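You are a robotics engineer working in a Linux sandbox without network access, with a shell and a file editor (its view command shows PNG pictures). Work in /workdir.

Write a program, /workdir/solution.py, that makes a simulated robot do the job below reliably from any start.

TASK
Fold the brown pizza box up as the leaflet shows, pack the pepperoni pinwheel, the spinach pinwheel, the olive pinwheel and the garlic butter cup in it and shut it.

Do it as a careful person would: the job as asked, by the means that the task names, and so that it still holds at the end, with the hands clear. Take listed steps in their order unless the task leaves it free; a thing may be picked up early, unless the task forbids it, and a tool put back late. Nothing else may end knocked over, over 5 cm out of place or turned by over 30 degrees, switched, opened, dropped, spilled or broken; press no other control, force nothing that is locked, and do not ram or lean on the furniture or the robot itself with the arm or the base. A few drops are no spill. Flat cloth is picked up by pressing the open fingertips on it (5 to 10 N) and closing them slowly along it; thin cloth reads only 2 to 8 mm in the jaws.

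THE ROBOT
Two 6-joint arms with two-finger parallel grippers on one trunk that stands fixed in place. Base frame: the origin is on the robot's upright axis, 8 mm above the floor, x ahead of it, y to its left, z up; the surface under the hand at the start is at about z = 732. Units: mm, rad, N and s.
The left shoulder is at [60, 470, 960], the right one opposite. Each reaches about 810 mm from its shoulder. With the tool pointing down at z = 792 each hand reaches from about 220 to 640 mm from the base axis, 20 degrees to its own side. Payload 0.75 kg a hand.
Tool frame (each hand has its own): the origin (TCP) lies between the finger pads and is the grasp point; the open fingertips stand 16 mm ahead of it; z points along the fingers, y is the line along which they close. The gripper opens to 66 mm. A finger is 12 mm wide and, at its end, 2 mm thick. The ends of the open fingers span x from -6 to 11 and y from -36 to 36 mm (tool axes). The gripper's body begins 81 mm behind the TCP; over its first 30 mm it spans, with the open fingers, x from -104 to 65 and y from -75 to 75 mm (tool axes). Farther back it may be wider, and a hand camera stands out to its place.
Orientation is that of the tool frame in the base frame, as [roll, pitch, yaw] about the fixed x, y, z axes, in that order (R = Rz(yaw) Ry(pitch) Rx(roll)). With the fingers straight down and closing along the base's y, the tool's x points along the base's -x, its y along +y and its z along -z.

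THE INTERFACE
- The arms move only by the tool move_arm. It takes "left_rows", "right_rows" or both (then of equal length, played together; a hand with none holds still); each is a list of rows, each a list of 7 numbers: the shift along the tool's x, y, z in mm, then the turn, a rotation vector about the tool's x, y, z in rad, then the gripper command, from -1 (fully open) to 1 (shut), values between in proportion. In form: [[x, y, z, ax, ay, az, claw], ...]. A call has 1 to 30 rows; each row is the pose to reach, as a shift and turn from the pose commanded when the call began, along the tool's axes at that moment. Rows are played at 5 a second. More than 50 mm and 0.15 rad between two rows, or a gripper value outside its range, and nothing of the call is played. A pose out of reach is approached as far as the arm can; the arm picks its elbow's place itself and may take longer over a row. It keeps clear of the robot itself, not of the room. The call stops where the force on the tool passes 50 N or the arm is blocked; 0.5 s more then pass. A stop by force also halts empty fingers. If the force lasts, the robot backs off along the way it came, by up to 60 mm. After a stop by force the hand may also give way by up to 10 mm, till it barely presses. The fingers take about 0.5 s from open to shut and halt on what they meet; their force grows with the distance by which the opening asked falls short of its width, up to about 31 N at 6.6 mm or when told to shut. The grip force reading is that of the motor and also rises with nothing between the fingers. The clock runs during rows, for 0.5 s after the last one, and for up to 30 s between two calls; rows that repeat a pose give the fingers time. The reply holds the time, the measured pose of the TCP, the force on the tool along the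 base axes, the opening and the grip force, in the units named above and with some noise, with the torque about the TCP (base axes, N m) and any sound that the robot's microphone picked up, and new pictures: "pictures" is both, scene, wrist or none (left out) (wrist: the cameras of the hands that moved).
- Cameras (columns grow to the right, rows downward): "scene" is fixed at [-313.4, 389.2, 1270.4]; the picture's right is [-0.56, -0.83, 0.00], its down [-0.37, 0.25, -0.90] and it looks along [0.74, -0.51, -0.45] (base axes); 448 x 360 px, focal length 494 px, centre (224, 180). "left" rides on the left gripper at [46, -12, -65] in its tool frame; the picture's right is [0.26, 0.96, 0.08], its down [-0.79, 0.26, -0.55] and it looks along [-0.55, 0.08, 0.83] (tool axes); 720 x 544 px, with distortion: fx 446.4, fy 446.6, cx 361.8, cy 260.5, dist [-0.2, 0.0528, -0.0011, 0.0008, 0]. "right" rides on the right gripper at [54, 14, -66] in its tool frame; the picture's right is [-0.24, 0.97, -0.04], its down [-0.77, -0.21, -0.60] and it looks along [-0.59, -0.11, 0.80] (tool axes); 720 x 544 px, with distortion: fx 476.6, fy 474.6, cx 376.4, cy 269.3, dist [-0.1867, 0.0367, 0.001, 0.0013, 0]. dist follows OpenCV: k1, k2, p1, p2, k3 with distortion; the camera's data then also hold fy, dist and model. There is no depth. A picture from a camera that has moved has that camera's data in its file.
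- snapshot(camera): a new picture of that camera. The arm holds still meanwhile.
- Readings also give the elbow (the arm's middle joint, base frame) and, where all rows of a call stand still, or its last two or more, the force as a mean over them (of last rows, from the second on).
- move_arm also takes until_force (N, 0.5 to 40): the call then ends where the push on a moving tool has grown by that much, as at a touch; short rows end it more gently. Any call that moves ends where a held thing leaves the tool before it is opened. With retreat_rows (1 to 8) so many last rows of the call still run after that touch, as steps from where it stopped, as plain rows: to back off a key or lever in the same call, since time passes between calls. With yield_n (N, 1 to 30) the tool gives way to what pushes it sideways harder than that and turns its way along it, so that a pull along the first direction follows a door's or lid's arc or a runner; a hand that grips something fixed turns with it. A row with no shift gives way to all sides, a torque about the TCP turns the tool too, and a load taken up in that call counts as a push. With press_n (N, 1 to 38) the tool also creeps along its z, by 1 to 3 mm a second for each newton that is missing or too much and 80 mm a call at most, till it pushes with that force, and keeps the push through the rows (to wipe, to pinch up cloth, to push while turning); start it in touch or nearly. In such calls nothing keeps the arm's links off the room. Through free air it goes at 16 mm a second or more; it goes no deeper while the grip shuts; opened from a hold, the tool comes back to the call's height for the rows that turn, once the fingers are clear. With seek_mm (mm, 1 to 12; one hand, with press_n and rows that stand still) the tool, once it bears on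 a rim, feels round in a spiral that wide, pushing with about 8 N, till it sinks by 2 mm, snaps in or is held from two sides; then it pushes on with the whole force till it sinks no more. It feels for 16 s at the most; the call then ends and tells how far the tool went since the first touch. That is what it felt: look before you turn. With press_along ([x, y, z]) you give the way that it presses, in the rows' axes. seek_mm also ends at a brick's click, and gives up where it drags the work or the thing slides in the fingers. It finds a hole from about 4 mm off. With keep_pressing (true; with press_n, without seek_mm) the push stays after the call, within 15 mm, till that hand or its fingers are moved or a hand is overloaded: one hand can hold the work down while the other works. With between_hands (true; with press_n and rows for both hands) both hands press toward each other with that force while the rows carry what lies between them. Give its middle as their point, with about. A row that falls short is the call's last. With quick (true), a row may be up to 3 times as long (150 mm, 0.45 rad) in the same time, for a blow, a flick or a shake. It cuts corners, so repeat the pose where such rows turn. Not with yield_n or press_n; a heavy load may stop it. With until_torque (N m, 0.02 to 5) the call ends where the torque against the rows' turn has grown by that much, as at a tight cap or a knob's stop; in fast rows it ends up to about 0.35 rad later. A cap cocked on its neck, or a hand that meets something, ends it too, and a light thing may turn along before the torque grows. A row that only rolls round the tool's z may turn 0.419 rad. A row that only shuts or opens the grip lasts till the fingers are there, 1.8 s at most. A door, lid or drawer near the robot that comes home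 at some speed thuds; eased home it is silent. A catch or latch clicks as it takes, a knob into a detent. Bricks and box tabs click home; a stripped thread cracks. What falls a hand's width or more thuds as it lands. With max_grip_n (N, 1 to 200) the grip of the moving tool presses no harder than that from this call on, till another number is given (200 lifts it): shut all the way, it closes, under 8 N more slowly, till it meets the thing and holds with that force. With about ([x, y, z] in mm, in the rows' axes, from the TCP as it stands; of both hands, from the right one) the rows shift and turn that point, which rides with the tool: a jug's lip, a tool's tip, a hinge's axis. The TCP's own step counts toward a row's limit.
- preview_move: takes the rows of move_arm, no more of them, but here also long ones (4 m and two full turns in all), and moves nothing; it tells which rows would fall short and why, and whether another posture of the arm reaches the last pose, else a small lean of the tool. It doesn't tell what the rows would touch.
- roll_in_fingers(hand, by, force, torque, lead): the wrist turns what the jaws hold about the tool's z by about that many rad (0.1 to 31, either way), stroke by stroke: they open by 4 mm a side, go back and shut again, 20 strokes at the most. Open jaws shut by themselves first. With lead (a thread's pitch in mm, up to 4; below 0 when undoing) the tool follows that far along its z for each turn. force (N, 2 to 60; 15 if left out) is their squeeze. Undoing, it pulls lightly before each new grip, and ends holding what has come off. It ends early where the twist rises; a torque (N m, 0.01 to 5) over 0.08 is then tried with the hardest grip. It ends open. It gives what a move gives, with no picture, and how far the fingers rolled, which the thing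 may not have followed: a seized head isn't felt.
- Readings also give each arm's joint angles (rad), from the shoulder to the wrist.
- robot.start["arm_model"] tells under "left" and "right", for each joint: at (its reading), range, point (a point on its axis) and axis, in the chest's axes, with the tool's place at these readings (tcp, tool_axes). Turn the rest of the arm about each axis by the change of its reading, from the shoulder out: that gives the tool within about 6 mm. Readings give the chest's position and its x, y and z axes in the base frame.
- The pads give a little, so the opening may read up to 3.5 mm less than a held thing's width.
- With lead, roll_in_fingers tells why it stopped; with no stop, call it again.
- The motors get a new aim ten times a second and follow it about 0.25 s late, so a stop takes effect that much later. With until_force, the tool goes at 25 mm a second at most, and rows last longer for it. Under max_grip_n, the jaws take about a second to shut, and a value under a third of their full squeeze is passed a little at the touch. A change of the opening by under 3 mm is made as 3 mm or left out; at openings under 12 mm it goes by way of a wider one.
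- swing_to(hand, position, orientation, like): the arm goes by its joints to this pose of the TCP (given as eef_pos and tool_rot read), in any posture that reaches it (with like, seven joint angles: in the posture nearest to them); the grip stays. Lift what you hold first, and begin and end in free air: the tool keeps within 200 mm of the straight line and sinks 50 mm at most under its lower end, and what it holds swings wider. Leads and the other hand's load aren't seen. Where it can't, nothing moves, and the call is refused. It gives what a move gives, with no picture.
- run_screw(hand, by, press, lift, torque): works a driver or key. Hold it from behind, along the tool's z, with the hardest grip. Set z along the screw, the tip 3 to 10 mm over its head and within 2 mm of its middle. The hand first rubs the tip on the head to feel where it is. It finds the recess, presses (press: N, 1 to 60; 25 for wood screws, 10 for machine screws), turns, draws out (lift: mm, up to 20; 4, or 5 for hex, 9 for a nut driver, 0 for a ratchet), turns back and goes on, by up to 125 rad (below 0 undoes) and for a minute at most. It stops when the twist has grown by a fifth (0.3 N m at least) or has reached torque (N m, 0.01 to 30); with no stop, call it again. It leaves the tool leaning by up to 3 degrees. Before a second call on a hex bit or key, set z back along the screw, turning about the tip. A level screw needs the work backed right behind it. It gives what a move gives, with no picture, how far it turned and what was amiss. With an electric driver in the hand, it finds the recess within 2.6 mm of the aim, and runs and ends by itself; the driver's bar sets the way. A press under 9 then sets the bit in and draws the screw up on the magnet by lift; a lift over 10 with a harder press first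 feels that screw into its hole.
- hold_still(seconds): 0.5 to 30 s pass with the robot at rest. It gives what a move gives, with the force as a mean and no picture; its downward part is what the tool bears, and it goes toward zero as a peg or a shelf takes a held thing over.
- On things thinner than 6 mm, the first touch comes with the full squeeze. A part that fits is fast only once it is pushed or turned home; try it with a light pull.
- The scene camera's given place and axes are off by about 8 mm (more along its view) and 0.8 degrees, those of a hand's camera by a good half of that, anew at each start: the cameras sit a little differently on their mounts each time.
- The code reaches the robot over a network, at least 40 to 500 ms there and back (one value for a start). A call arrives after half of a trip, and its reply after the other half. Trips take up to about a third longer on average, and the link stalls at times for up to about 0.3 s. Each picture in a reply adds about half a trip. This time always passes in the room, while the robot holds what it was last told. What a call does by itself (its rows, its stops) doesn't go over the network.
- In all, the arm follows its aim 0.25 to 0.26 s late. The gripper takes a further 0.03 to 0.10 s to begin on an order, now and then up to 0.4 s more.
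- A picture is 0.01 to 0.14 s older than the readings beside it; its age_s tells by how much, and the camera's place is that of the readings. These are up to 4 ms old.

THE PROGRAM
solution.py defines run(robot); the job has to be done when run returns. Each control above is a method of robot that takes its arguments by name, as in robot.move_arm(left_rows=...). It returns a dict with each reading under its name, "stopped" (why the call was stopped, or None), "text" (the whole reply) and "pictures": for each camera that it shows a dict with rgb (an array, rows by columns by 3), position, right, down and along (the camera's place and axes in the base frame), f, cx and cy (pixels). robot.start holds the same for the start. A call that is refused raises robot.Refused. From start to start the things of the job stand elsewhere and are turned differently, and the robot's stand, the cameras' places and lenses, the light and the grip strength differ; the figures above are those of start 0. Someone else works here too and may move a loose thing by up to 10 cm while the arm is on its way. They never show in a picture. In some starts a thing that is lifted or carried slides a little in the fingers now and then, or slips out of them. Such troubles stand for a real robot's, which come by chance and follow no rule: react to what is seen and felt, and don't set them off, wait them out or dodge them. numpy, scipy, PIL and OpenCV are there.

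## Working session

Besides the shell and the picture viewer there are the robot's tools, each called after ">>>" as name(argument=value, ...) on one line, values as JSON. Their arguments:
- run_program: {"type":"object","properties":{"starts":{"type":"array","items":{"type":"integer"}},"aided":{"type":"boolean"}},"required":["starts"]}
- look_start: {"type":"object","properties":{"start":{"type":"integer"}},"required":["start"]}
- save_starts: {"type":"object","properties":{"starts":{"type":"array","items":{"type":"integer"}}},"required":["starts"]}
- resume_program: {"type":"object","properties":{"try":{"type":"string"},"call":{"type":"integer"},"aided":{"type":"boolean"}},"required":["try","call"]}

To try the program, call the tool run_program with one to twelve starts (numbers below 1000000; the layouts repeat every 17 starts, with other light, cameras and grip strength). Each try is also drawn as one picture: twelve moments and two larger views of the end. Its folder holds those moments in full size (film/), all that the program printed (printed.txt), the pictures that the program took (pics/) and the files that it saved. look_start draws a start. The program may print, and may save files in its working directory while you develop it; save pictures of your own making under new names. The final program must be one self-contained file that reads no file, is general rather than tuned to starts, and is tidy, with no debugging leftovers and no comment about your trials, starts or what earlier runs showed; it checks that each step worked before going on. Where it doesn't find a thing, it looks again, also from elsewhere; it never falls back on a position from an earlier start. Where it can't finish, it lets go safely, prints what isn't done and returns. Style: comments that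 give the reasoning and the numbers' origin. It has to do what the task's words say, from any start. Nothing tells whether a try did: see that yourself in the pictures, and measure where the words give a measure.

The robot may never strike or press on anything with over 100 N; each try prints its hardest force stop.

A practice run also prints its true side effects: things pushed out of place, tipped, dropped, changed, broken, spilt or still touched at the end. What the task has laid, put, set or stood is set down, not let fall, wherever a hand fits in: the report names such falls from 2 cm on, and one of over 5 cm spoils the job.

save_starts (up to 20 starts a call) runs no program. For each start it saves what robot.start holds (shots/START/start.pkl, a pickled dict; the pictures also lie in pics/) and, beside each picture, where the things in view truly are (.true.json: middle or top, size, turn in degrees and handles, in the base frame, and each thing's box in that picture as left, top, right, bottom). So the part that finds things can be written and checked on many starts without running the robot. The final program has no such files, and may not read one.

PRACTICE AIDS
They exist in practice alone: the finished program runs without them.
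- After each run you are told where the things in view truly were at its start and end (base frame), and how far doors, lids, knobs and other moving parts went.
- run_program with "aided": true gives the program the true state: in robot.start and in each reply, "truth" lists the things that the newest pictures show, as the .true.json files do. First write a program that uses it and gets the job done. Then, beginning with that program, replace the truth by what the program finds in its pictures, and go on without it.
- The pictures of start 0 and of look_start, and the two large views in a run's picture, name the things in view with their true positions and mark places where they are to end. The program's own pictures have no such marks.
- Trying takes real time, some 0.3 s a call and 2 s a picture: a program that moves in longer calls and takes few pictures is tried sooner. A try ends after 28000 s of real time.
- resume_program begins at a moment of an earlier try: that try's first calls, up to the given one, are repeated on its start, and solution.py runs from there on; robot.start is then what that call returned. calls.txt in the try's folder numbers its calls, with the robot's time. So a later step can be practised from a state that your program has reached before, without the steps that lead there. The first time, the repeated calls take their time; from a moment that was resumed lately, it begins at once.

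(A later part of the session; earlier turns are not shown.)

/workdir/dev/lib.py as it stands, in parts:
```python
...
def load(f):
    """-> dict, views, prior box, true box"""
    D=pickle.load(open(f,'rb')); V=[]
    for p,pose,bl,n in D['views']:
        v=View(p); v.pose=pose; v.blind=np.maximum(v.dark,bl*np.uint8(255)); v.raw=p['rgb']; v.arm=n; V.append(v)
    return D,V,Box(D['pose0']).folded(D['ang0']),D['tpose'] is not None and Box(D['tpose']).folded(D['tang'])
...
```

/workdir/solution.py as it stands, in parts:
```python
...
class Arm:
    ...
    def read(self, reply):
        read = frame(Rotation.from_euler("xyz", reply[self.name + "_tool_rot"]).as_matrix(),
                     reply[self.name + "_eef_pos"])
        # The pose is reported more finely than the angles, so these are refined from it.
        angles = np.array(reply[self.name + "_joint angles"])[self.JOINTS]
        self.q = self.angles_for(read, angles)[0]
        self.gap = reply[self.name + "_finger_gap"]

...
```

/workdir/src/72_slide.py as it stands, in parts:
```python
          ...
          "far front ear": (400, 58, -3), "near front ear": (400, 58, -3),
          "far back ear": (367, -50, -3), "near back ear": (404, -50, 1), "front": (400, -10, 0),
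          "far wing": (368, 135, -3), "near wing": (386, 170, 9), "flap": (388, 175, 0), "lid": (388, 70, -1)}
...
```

```bash
cd /workdir && cat src/80_pack.py src/90_run.py
```

```text
# --------------------------------------------------------------------------- carrying the food

PIECES = 4  # three pinwheels and the cup; they are of a size and all go in, so they need not be told apart
# Soft food keeps a dent from 7 N on. The jaws shut in steps of 3 mm and halt on it with 3 to 5 N;
# a lower limit would make them let go and bite again.
GENTLE_GRIP = 5
GRIP_HEIGHT = 14  # the fingertips then end 4 mm over the table
PARKING = [(x, y) for y in (395, 478) for x in (570, 490, 410)]  # to the left of all that the box sweeps
IN_THE_BOX = [(x, y, HALF_CARD) for y in (-41, 29) for x in (35, -35)]  # clear of where wings and flap come down


class Packer(Folder):
    """Finds the food, takes it out of the way and packs it."""

    def __init__(self, robot):
        super().__init__(robot)
        self.food = []  # the middle of each piece's underside

    def search_food(self, enough, views=()):
        """Looks over the table from one place after another till what is found is enough."""
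        views = list(views)
        for arm, x, y, roll in [(self.left, x, y, roll) for roll in (0, 70) for y in (120, 330) for x in (320, 540)] \
                + [(self.right, x, -120, 0) for x in (320, 540)]:
            found = find_food(views, self.box) if views else []
            if enough(found):
                return found
            self.play(self.away(self.other(arm)))
            views += self.view_from(arm, vec(x, y, self.table), roll)
        found = find_food(views, self.box)
        if not enough(found):
            raise Failed("not all the food is to be seen")
        return found

    def find_piece(self, arm, index, grasp):
        """Brings a piece's place up to date: from just behind its grasp, else from higher up, else from all round."""
        foot, others = self.food[index], self.others(index)

        def unclaimed(found):
            return [seen for seen in found if all(norm(seen - other) > 30 for other in others)]

        self.play(self.away(self.other(arm)))
        self.play(self.over(arm, grasp @ shift((20, 0, -60)), height=65))
        views = [self.cameras[arm].look()]
        found = find_food(views, self.box)
        if not any(norm(seen - foot) < 25 for seen in unclaimed(found)):
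            found = self.search_food(unclaimed, views + self.view_from(arm, foot, 0, 120, 400))
            self.play(self.away(self.other(arm)))
        self.food[index] = min(unclaimed(found), key=lambda seen: norm(seen - foot))

    def others(self, index):
        return self.food[:index] + self.food[index + 1:]

    def room(self, pose, index):
        """How far the open hand keeps from the other pieces and from the walls, up to what is ample."""
        points = apply(pose, np.vstack([finger_hull(1, OPEN), finger_hull(-1, OPEN), HAND]))
        low = points[points[:, 2] < self.table + 30]
        gaps = [norm((low - other) * LEVEL).min() - FOOD_RADIUS for other in self.others(index)]
        for name in ("far side", "near side", "front", "inner", "far back ear", "near back ear"):
            if self.box.angles[name] > 45:
                local = apply(inverse(self.box.panel(name)), points)
                heights = local[PANELS[name].outside_by(local) < 3, 2]
                if len(heights):
                    gaps.append(max(heights.min(), -heights.max()) - HALF_CARD)
        return min(gaps + [5])

    def grasps(self, arm, index):
        """Tool poses that take a piece by its sides: those with room first, and of these the most upright."""
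        point, found = self.food[index] + GRIP_HEIGHT * Z, []
        inward = unit((arm.points[0] - point) * LEVEL)
        for lean in (0, 8, -8, 16, -16, 24, 30, 37):
            for yaw in (0, 25, -25, 50, -50, 75, -75):
                back = turn(Z, yaw) @ inward
                axes = leaning(back, lean, back)
                pose = frame(axes, point - axes @ vec(3, 0, 6))
                if clear_of_bench(pose) and all(arm.reaches(shift(up * Z - 6 * inward) @ pose) for up in (0, 60)):
                    found.append(pose)
        return sorted(found, key=lambda pose: -self.room(pose, index))

    def route(self, grasp, place):
        """The poses from a grasp to its place.

        So that a piece that slips has not far to fall, it goes just over the other food, and higher only at the walls.
        """
        low, high = 32 * Z, 64 * Z
        move, spin = place[:3, 3] - grasp[:3, 3], rotvec(place[:3, :3] @ grasp[:3, :3].T)
        if self.box.angles["front"] > 45:
            for part in np.linspace(0, 1, 50):
                pose = frame(rot(spin * part) @ grasp[:3, :3], grasp[:3, 3] + move * part)
                if self.box.off_floor(pose[:3, 3]) < 65:
                    return [shift(low) @ grasp, shift(low) @ pose, shift(high) @ pose, shift(high) @ place, place]
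        return [shift(low) @ grasp, shift(low) @ place, place]

    def plan_carry(self, arm, index, targets):
        """A grasp, the route from it and the first free target that it can be taken to; or None."""
        source, grasps = self.food[index], self.grasps(arm, index)
        for target in targets:
            if any(norm(target - other) < 2 * FOOD_RADIUS for other in self.others(index)):
                continue
            # The hand turns with the arm's swing about the shoulder, or as little more as gives it room.
            before, after = (np.degrees(np.arctan2(*(p - arm.points[0])[1::-1])) for p in (source, target))
            for grasp in grasps:
                places = [shift(target - source - Z) @ hinge(source, Z, after - before + extra) @ grasp
                          for extra in (0, 15, -15, 30, -30, 45, -45, 60, -60)]
                for place in sorted(filter(clear_of_bench, places), key=lambda pose: -self.room(pose, index)):
                    with suppress(Failed):
                        route, way = self.route(grasp, place), Way(arm).swing(grasp)
                        first = len(way.steps)
                        for pose in route:
                            way.line(pose, 300)
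                        if min(step[4] for step in way.steps[first:]) > 0.2:  # a straight wrist would spin round
                            return grasp, route, target
        return None

    def carry(self, arm, grasp, route):
        """Takes a piece along a route and sets it down. Gives the pose where the hand parted from it."""
        self.play(self.over(arm, grasp, height=64).line(shift(25 * Z) @ grasp, 60).line(grasp, 40))
        self.play(Way(arm).stay(1, opening=0).stay(4), max_grip_n=GENTLE_GRIP)
        width = arm.gap

        def is_lost():  # the jaws go on shutting
            return arm.gap < max(35, width - 6)

        try:
            for pose in route:
                if not is_lost():
                    level = abs(pose[2, 3] - Way(arm).end[2, 3]) < 15
                    self.play(Way(arm).line(pose, 150 if level else 45), is_lost=is_lost)
        except Failed:  # the piece goes back to where it lay, rather than being let fall
            self.rig.anchor()
            self.play(self.over(arm, grasp, 0, 65).line(grasp, 45), is_lost=is_lost)
        parted = Way(arm).end
        self.play(Way(arm).stay(1, opening=OPEN).stay(2).line(self.lifted(parted, 70)))
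        return parted

    def draw_nearer(self, index):
        """Draws a piece that lies too far out to be lifted over the table, toward the nearer arm."""
        source = self.food[index]
        arm = min(self.arms, key=lambda arm: norm(arm.points[0] - source))
        inward = unit((arm.points[0] - source) * LEVEL)

        def grasp(short, lean=48):  # leaning any more, the hand's body would meet the table
            return tip_at(source + short * inward + 6 * Z, leaning(inward, lean, inward))

        # Taken more than 20 mm short of its middle, the piece would be squeezed away.
        short = next((short for short in range(-10, 21, 2) if arm.solve(grasp(short))[1] < 2.5), None)
        if short is None or any(norm(source + 130 * inward - other) < 85 for other in self.others(index)):
            raise Failed("a piece lies where neither hand can take it")
        self.find_piece(arm, index, grasp(short + 6, 36))
        if norm(self.food[index] - source) < 12:
            parted = self.carry(arm, grasp(short), [grasp(short + 60, 40)])
            self.food[index] = (apply(parted, TIP) - short * inward) * LEVEL + source[2] * Z
            self.find_piece(arm, index, grasp(60, 30))

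    def bring(self, index, targets):
        """Takes a piece to one of these places, and looks for it after each carry till it is seen there.

        What only the right hand reaches is first put between the hands.
        """
        between = [vec(x, y, self.table) for y in (20, 70, 120, 250) for x in (370, 450)]
        between = [p for p in between if apply(inverse(self.box.pose), p)[1] > FRONT + 70
                   and all(norm(p - other) > 76 for other in self.others(index))]
        for _ in range(10):
            source = self.food[index]
            if any(norm((source - target) * LEVEL) < 10 for target in targets):
                return
            arm, plan = self.left, self.plan_carry(self.left, index, targets)
            if plan is None:
                arm, plan = self.right, self.plan_carry(self.right, index, between)
            if plan is None:
                self.draw_nearer(index)
                continue
            grasp, route, target = plan
            self.find_piece(arm, index, grasp)
            moved = self.food[index] - source
            if norm(moved) < 8:
                parted = self.carry(arm, shift(moved) @ grasp, [shift(moved) @ route[0]] + route[1:])
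                self.food[index] = apply(parted, TIP) * LEVEL + target[2] * Z
                self.find_piece(arm, index, parted)
        raise Failed("a piece does not stay in the hand")

    def clear_table(self):
        views = () if self.food else self.surveys[0][1]
        self.food = self.search_food(lambda found: len(found) >= PIECES, views)[:PIECES]
        # The nearer pieces go first, as the hand leans over their places to reach the farther ones.
        self.food.sort(key=lambda foot: min(norm(foot - arm.points[0]) for arm in self.arms))
        for index in range(PIECES):
            self.bring(index, [vec(x, y, self.table) for x, y in PARKING])
        self.play(*(self.away(arm) for arm in self.arms), max_grip_n=FULL_GRIP)

    def pack(self):
        self.food.sort(key=lambda foot: foot[1])
        for index in range(PIECES):
            self.bring(index, apply(self.box.pose, IN_THE_BOX))
        self.look_from_above()
        self.food = self.search_food(lambda found: len(found) >= PIECES,
                                     self.view_from(self.left, self.box.pose[:3, 3], 0, 120, 400))
        inside = [foot for foot in self.food if self.box.off_floor(foot) < 0]
        if len(inside) < PIECES:
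            raise Failed("not all the food is in the box")


# --------------------------------------------------------------------------- the job

class Job(Packer):
    """The steps of the job, and what is done when one of them fails."""

    def begin(self):
        self.find_blank()
        # Where the blank lies farther out than the places by the edge, the table may begin farther out too.
        self.outward = max(0, self.box.pose[0, 3] - 412)

    def centre_blank(self):
        """The joints' errors change with posture, so the calibration is repeated where the work is done."""
        self.move_box("far side")
        if not self.survey_blank(310):
            self.surveys.pop()
            raise Failed("the views of the blank do not agree")
        for _, views in self.surveys:
            views.clear()  # they take much memory
        self.play(*(self.away(arm) for arm in self.arms))

    def steps(self):
        """What is to be done, in the leaflet's order: its name, how, and the creases that it moves."""
        def folds(action, *names):
            return [(f"folding the {name}", partial(action, name), [name]) for name in names]

        return [
            ("finding the box", self.begin, []),
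            ("putting the food aside", self.clear_table, []),
            ("bringing the blank between the hands", self.centre_blank, []),
            *folds(self.raise_side, "far side", "near side"),
            *folds(self.fold_ear, "far front ear", "near front ear", "far back ear", "near back ear"),
            ("raising the front wall", self.raise_front, ["front"]),
            ("rolling the inner wall over", self.finish_front, []),
            ("folding up the back wall", self.crease_back, ["back", "lid"]),
            *folds(self.fold_wing, "far wing", "near wing"),
            ("folding in the flap", self.fold_flap, ["flap"]),
            ("raising the lid", self.open_lid, ["back", "lid"]),
            ("packing the food", self.pack, []),
            ("shutting the lid", self.shut, ["back", "lid"]),
        ]

    def attempt(self, action, creases):
        """Gives a step three tries. Each new one begins from a fresh look and places the box more exactly."""
        self.leeway = 1
        for _ in range(2):
            try:
                return action()
            except Failed:
                self.let_go()
                self.leeway = 0.6
                if self.surveys:
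                    self.look_from_above({name: (-36 * name.endswith("ear"), 120) for name in creases})
        return action()


def run(robot):
    job = Job(robot)
    steps = job.steps()
    for index, (_, action, creases) in enumerate(steps):
        try:
            job.attempt(action, creases)
        except Failed as trouble:
            job.let_go()
            print(f"Stopped: {trouble}. Not done: {', '.join(name for name, _, _ in steps[index:])}.")
            return
    print("The box is folded, packed and shut.")
```

```bash
cd /workdir && ls runs | tail -20; ls runs/088_start215; cat win; cat lg; ./lg 088_215 'STEP fbe' 'STEP front' 2>&1 | head -80
```

```text
086_start207
087_start207
088_start207
088_start208
088_start209
088_start210
088_start211
088_start212
088_start213
088_start215
089_start215
090_start212
091_start215
092_start215
093_start128
093_start144
093_start151
093_start212
093_start213
093_start7
after_back.pkl
after_begin.pkl
after_centre.pkl
after_clear.pkl
after_fbe.pkl
after_ffe.pkl
after_flap.pkl
after_front.pkl
after_fside.pkl
after_fwing.pkl
after_nbe.pkl
after_nfe.pkl
after_nside.pkl
after_nwing.pkl
after_open.pkl
after_pack.pkl
after_roll.pkl
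after_shut.pkl
calls.txt
film
film.png
pics
printed.txt
solution.py
w0031_food.pkl
w0035_food.pkl
w0038_food.pkl
w0047_food.pkl
w0050_food.pkl
w0059_food.pkl
w0062_food.pkl
w0071_food.pkl
w0074_food.pkl
w0076_food.pkl
w0080_food.pkl
w0089_food.pkl
w0095_box.pkl
w0103_box.pkl
w0108_box.pkl
w0116_box.pkl
w0121_box.pkl
w0129_box.pkl
w0165_box.pkl
w0168_box.pkl
w0176_box.pkl
w0193_box.pkl
w0200_box.pkl
w0209_box.pkl
w0215_box.pkl
w0219_box.pkl
w0224_box.pkl
w0232_box.pkl
w0250_box.pkl
w0257_box.pkl
w0265_box.pkl
w0271_box.pkl
w0275_box.pkl
w0289_box.pkl
w0295_box.pkl
w0307_box.pkl
w0314_box.pkl
w0322_box.pkl
w0327_box.pkl
w0340_box.pkl
w0346_box.pkl
w0354_box.pkl
w0359_box.pkl
w0372_box.pkl
w0378_box.pkl
w0386_box.pkl
w0392_box.pkl
w0396_box.pkl
w0401_box.pkl
w0411_box.pkl
w0425_box.pkl
w0452_box.pkl
w0460_box.pkl
w0465_box.pkl
w0468_box.pkl
w0479_box.pkl
w0490_box.pkl
w0494_box.pkl
w0502_box.pkl
w0520_box.pkl
w0527_box.pkl
w0535_box.pkl
w0540_box.pkl
w0544_box.pkl
w0552_box.pkl
w0569_box.pkl
w0585_box.pkl
w0592_box.pkl
w0600_box.pkl
w0605_box.pkl
w0608_box.pkl
w0616_box.pkl
w0632_box.pkl
w0639_box.pkl
w0647_box.pkl
w0652_box.pkl
w0664_box.pkl
w0666_box.pkl
w0679_box.pkl
w0686_food.pkl
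w0697_food.pkl
w0700_food.pkl
w0711_food.pkl
w0714_food.pkl
w0725_food.pkl
w0728_food.pkl
w0739_food.pkl
w0743_box.pkl
w0746_food.pkl
w0765_box.pkl
#!/usr/bin/env python3
"""./win : for each step, the worst reach / bench / leaflet margins (mm) over move_box's tolerance, and the best place"""
import sys
src=open('/workdir/mock').read(); exec(src[:src.index('for st in STEPS:')])
REC=[]; _line=Way.line
def line(w,pose,*a,**k):
    fs=[f.function for f in inspect.stack(0)[1:7]]
    if 'move_box' not in fs and 'view_from' not in fs and not('away' in fs and pose[2,3]>905): REC.append((w.arm,inverse(j.box.pose)@pose,next(f for f in fs if f not in('over','by','pressing','<genexpr>'))))
    return _line(w,pose,*a,**k)
Way.line=line
def mp(*ways,**k):
    for w in ways: st=w.steps[-1]; a=w.arm; a.q=a.aim=st[:6]; a.opening=st[6]; a.gap=max(8,st[6]); a.push=st[7:]
    j.rig.reply=dict(j.rig.reply,clock=j.rig.reply['clock']+99); j.rig.clicked|=(k.get('max_grip_n')==9)
j.play=j.rig.play=mp
a=j.left; J=a._chain(vec(.7,.4,.3,0,1,0))[1]; R=norm(J[4]-J[1]); W=apply(inverse(a.read_pose(vec(.7,.4,.3,0,1,0))),J[4]); C=np.vstack(cloud(66))[::3]
def margins(rec,x,y,yaw,tol=(8,11,3)):
    m=[(999,'')]*3
    for sx,sy,sw,z in itertools.product((-1,1),(-1,1),(-1,1),(731,752)):
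        B=frame(turn(Z,yaw+sw*tol[2]),(x+sx*tol[0],y+sy*tol[1],z))
        for arm in j.arms:
            r=[q for q in rec if q[0] is arm]
            if not r: continue
            P=B@np.array([q[1] for q in r]); A=apply_all(P,C)
            v=(R-norm(apply_all(P,W[None])[:,0]-arm.points[1]),np.maximum(A[...,0]-175,A[...,2]-850).min(1),np.maximum((530+2*j.outward+.72*(A[...,2]-z)-A[...,0])*.8,A[...,1]).min(1))
            m=[min(o,(int(u.min()),arm.name[0]+':'+r[u.argmin()][2])) for o,u in zip(m,v)]
    return m
for st in STEPS:
    REC.clear(); S[st][1](); p=j.box.pose; pl=(*p[:2,3].round(),round(np.degrees(rotvec(p[:3,:3])[2])))
    if not REC or st=='centre': continue
    rec=REC[:]; best=(0,0,*pl) if "-b" not in sys.argv else max(((min(m[0] for m in margins(rec,pl[0]+dx,pl[1]+dy,pl[2]+dw))-abs(dw)/3-abs(dy)/15-abs(dx)/10,-abs(dy),pl[0]+dx,pl[1]+dy,pl[2]+dw) for dx in range(-15,16,5) for dy in range(-30,31,10) for dw in(-5,0,5)))
    print(st,*pl,margins(rec,*pl),'best',*best[2:],[m[0] for m in margins(rec,*best[2:])],flush=True)
    o=[]
    for sx,sy,sw in itertools.product((-1,1),repeat=3):
        B=frame(turn(Z,pl[2]+sw*3),(pl[0]+sx*8,pl[1]+sy*11,740)); Q={}
        for arm,P,f in rec:
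            q,m=arm.solve(B@P,Q.get(arm))
            if m>1: q,m=arm.solve(B@P)
            Q[arm]=q; g=np.minimum(q-arm.limits[:,0],arm.limits[:,1]-q); g[2]=9; o.append((round(float(g.min()),2),int(g.argmin()),arm.name[0]+':'+f,sx,sy,sw))
    print('    joint',min(o))
#!/bin/bash
# ./lg run_start 'from regex' ['to regex'] [width] : compact log part
cat runs/${1/_/*}/printed.txt | awk "/$2/,/${3:-ZZZZ}/" | grep -v "view_from\|look_from_above\|^ *$" | sed 's/  */ /g; s/\[ /[/g; s/\. / /g; s/\.\]/]/g; s/ \]/]/g' | python3 -c "
import sys,re
last={}
for l in sys.stdin:
    l=l.rstrip()
    if ' | ' in l:
        a,b=l.split(' | ',1); m=re.match(r'(.*?yaw \S+(?: tilt \S+)?)(.*)',b); o=[]
        if m:
            if last.get('p')!=m[1]: o.append(m[1]); last['p']=m[1]
            for k,s,v in re.findall(r'(\w+)([=?])(-?\d+)',m[2]):
                if s=='=' and last.get(k)!=v: o.append(k+s+v); last[k]=v
        l=a+(' | '+' '.join(o) if o else '')
    print(l[:${4:-200}])
"
STEP fbe call 309
[311 812s] P move_box:1184 r[15 -339 98] d[0.2 -0.5 -0] F[2 0 4] g66.0/0.0 | 401 58 732 yaw -2 fS=78 fFE=87 nS=79 nFE=86
[312 818s] P move_box:1184 l[15 170 99] d[-0.2 1.2 0.3] F[1 -1 2] g66.0/0.1
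[314] L move_box:1185 n101 0.75 e[0.5 -3.4 -0.2]
[315 822s] P slide:1156 l[14 178 1] d[-0.7 1 -1.6] F[0 -0 12] g66.0/0.0 r[14 -348 0] d[-0.8 -1.5 -2.6] F[1 1 2] g66.0/0.1
[316 826s] P slide:1159 l[13 169 3] d[-1.7 0 -1.3] F[2 8 -5] g66.0/0.4 r[14 -342 0] d[-0.7 -3.5 -2.5] F[-3 -11 -4] g66.0/0.0 | 401 54 732 yaw -2 front=1
[317 831s] P slide:1162 l[-14 67 5] d[-2 -2.7 1.5] F[5 -6 -4] g66.0/0.0 r[-17 -453 2] d[0.9 1.1 -0.5] F[5 2 -5] g66.0/0.0 | 368 -53 732 yaw -3
[318 836s] P slide:1166 l[-39 379 180] d[1.4 0 -0.3] F[6 -4 -1] g66.0/0.1 r[-1 -282 179] d[1 -1.9 -0.6] F[0 -1 -5] g66.0/0.0 | 368 -52 732 yaw -3 fBE=-7 nBE=-10
[322] L move_box:1193 n511 0.95 e[-0.8 -1.8 -0.2]
[325 854s] P hold:1124 r[-3 -281 179] d[-0.1 -3 -1.3] F[-5 -3 -2] g66.0/0.1
[326 858s] P hold:1125 l[-26 22 73] d[1 0.6 -0.3] F[-4 6 2] g66.0/0.1
[327] L hold:1126 n262 0.94 e[-0.2 -2.8 -0.1]
[328 862s] P hold:1127 l[-27 21 2] d[-0.2 0.3 -1.7] F[0 3 16] g65.8/0.1 | 368 -53 732 yaw -3
[331 878s] P bend:1298 r[59 -54 16] d[1.3 -0.8 0.8] F[-6 -6 2] g30.8/0.1 | fS=79 fBE=157
[332 879s] P bend:1302 r[59 -54 15] d[1.8 -0.5 0.5] F[-3 -4 2] g30.8/0.1 | fBE=158
[333 881s] P bend:1302 r[58 -53 16] d[1.2 0.2 0.7] F[-1 -2 2] g30.8/0.0
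[334 882s] P bend:1302 r[58 -53 16] d[1.2 0.3 0.7] F[-1 -2 2] g30.8/0.0
[335 883s] P bend:1302 r[58 -53 16] d[1.2 0.3 0.7] F[-0 -2 2] g30.8/0.0
[336 884s] P bend:1302 r[59 -53 16] d[1.3 0.3 0.7] F[-1 -2 2] g30.8/0.1
[337 885s] P bend:1302 r[59 -53 16] d[1.3 0.3 0.7] F[-0 -1 2] g30.8/0.1
[338 886s] P bend:1302 r[59 -53 16] d[1.3 0.4 0.7] F[-1 -1 2] g30.8/0.1
[339 890s] P bend:1306 r[34 -114 73] d[-0 -0.4 -0.1] F[-1 -0 -5] g30.8/0.0 | fS=78 fBE=94
[340] L fold_ear:1374 n36 0.98 e[-1.2 -1.4 0.2] fBE:93/94
[342 892s] DONE fbe
STEP nbe call 342
[343 898s] P move_box:1184 r[16 -339 100] d[1 -0.8 1.6] F[1 0 3] g63.8/0.1 | 368 -54 732 yaw -3
[344 905s] P move_box:1184 l[15 172 100] d[-0.1 2.5 1.7] F[2 -1 3] g66.0/0.2 | 368 -53 732 yaw -3
[346] L move_box:1185 n99 0.74 e[-0.1 -4.4 -0.3]
[347 909s] P slide:1156 l[13 180 1] d[-2.2 2.3 -1.6] F[-1 2 10] g66.0/0.7 r[15 -349 0] d[0 -2.7 -2.8] F[3 -0 3] g63.8/0.1
[348 913s] P slide:1159 l[16 173 3] d[0.8 4 -0.9] F[3 8 -4] g66.0/0.5 r[14 -338 2] d[-0.9 0 -0.6] F[1 -9 -4] g65.1/5.0 | 371 -54 732 yaw -3 front=2
[349 916s] P slide:1162 l[40 182 5] d[-0.5 -3.3 1.4] F[6 -6 -4] g66.0/0.0 r[75 -335 4] d[2 2.1 1.4] F[4 1 -3] g63.8/0.1 | 409 -48 732 yaw 1 front=1 fW=1
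[350 922s] P slide:1166 l[-50 379 179] d[1 -1.3 -0.9] F[5 -4 -1] g66.0/0.0 r[-57 -281 180] d[0.7 -1.4 -0.4] F[6 4 0] g63.8/0.0 | 409 -49 732 yaw 1
[354] L move_box:1193 n527 0.93 e[-0.9 -1.2 -0.3]
[357 939s] P hold:1124 r[-62 -284 179] d[-0.4 -2.6 -1.2] F[-5 -3 -1] g63.8/0.1
[358 944s] P hold:1125 l[28 21 75] d[1 -0.3 1.1] F[-7 7 1] g66.0/0.0 | 409 -48 732 yaw 1
[359] L hold:1126 n305 0.92 e[-0.2 -2.6 -0.4]
[360 948s] P hold:1127 l[25 21 3] d[-2.3 0.4 -1.5] F[-6 4 15] g65.8/0.0
[363 964s] P bend:1298 r[-57 -53 15] d[-0.4 -0.1 0.1] F[-5 -6 1] g32.6/0.0 | nBE=158
[364 966s] P bend:1302 r[-57 -53 15] d[-0.7 -0.1 0.1] F[-5 -6 1] g32.6/0.1 | nBE=159
[365 967s] P bend:1302 r[-57 -52 15] d[-0.4 0.3 0] F[-5 -5 2] g32.8/0.0 | nBE=158
[366 968s] P bend:1302 r[-57 -52 15] d[-0.4 0.3 0] F[-5 -6 2] g32.6/0.0
[367 969s] P bend:1302 r[-57 -52 15] d[-0.4 0.3 0] F[-6 -6 2] g32.6/0.0
[368 970s] P bend:1302 r[-57 -52 15] d[-0.4 0.3 0] F[-5 -6 1] g32.6/0.0
[369 971s] P bend:1302 r[-57 -52 15] d[-0.4 0.3 0] F[-5 -4 2] g32.8/0.1
[370 972s] P bend:1302 r[-57 -52 15] d[-0.4 0.3 0] F[-5 -5 2] g32.8/0.1
[371 976s] P bend:1306 r[-33 -113 74] d[1.7 -0.5 0.5] F[-1 -1 -4] g32.8/0.1 | nS=78 nBE=94
[372] L fold_ear:1374 n59 0.93 e[-1.7 -0.6 -0.2] nBE:96/94
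[374 978s] DONE nbe
STEP front call 374
```

```bash
cd /workdir && cp src/72_slide.py /tmp/72.bak && sed -i 's/"near back ear": (404, -50, 1)/"near back ear": (411, -50, -3)/' src/72_slide.py && ./mk centre-nbe && (timeout 550 ./win 2>&1 | tail -2); python3 - <<'E'
import json,glob
for s in range(17):
    f=glob.glob(f'/workdir/shots/{s}/pics/*scene.true.json')
    t=json.load(open(f[0]))
    items=t if isinstance(t,list) else t.get('things',t)
    for it in (items if isinstance(items,list) else items.values()):
        n=it.get('name','')
        if 'leaf' in n: print(s,{k:v for k,v in it.items() if k not in('name','box')})
E
```

```text
nbe 411.0 -50.0 -3 [(39, 'l:hold'), (5, 'r:bend'), (36, 'l:hold')] best 411.0 -50.0 -3 [39, 5, 36]
    joint (0.06, 5, 'r:bend', -1, -1, -1)
0 {'centre': [743.0, -100.0, 864.0], 'size': [420.0, 193.0, 265.0], 'yaw': -84.0, 'tilt': 0, 'foot_top_z': [732.0, 997.0]}
3 {'centre': [648.0, -302.0, 872.0], 'size': [420.0, 193.0, 265.0], 'yaw': -87.0, 'tilt': 0, 'foot_top_z': [740.0, 1005.0]}
11 {'centre': [611.0, -264.0, 863.0], 'size': [420.0, 193.0, 265.0], 'yaw': -87.0, 'tilt': 0, 'foot_top_z': [730.0, 996.0]}
15 {'centre': [734.0, -409.0, 866.0], 'size': [420.0, 193.0, 265.0], 'yaw': -107.0, 'tilt': 0, 'foot_top_z': [733.0, 998.0]}
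```

```bash
cd /workdir && cp /tmp/72.bak src/72_slide.py && cat src/*.py > solution.py && python3 -c "import ast;ast.parse(open('solution.py').read())" && python3 -c "import solution" && grep -n "truth\|pickle\|open(" solution.py; rm -rf src_094; cp -r src src_094; md5sum solution.py
```

```text
b742f8cc6202d6642c50bb4598dbf5b3  solution.py
```

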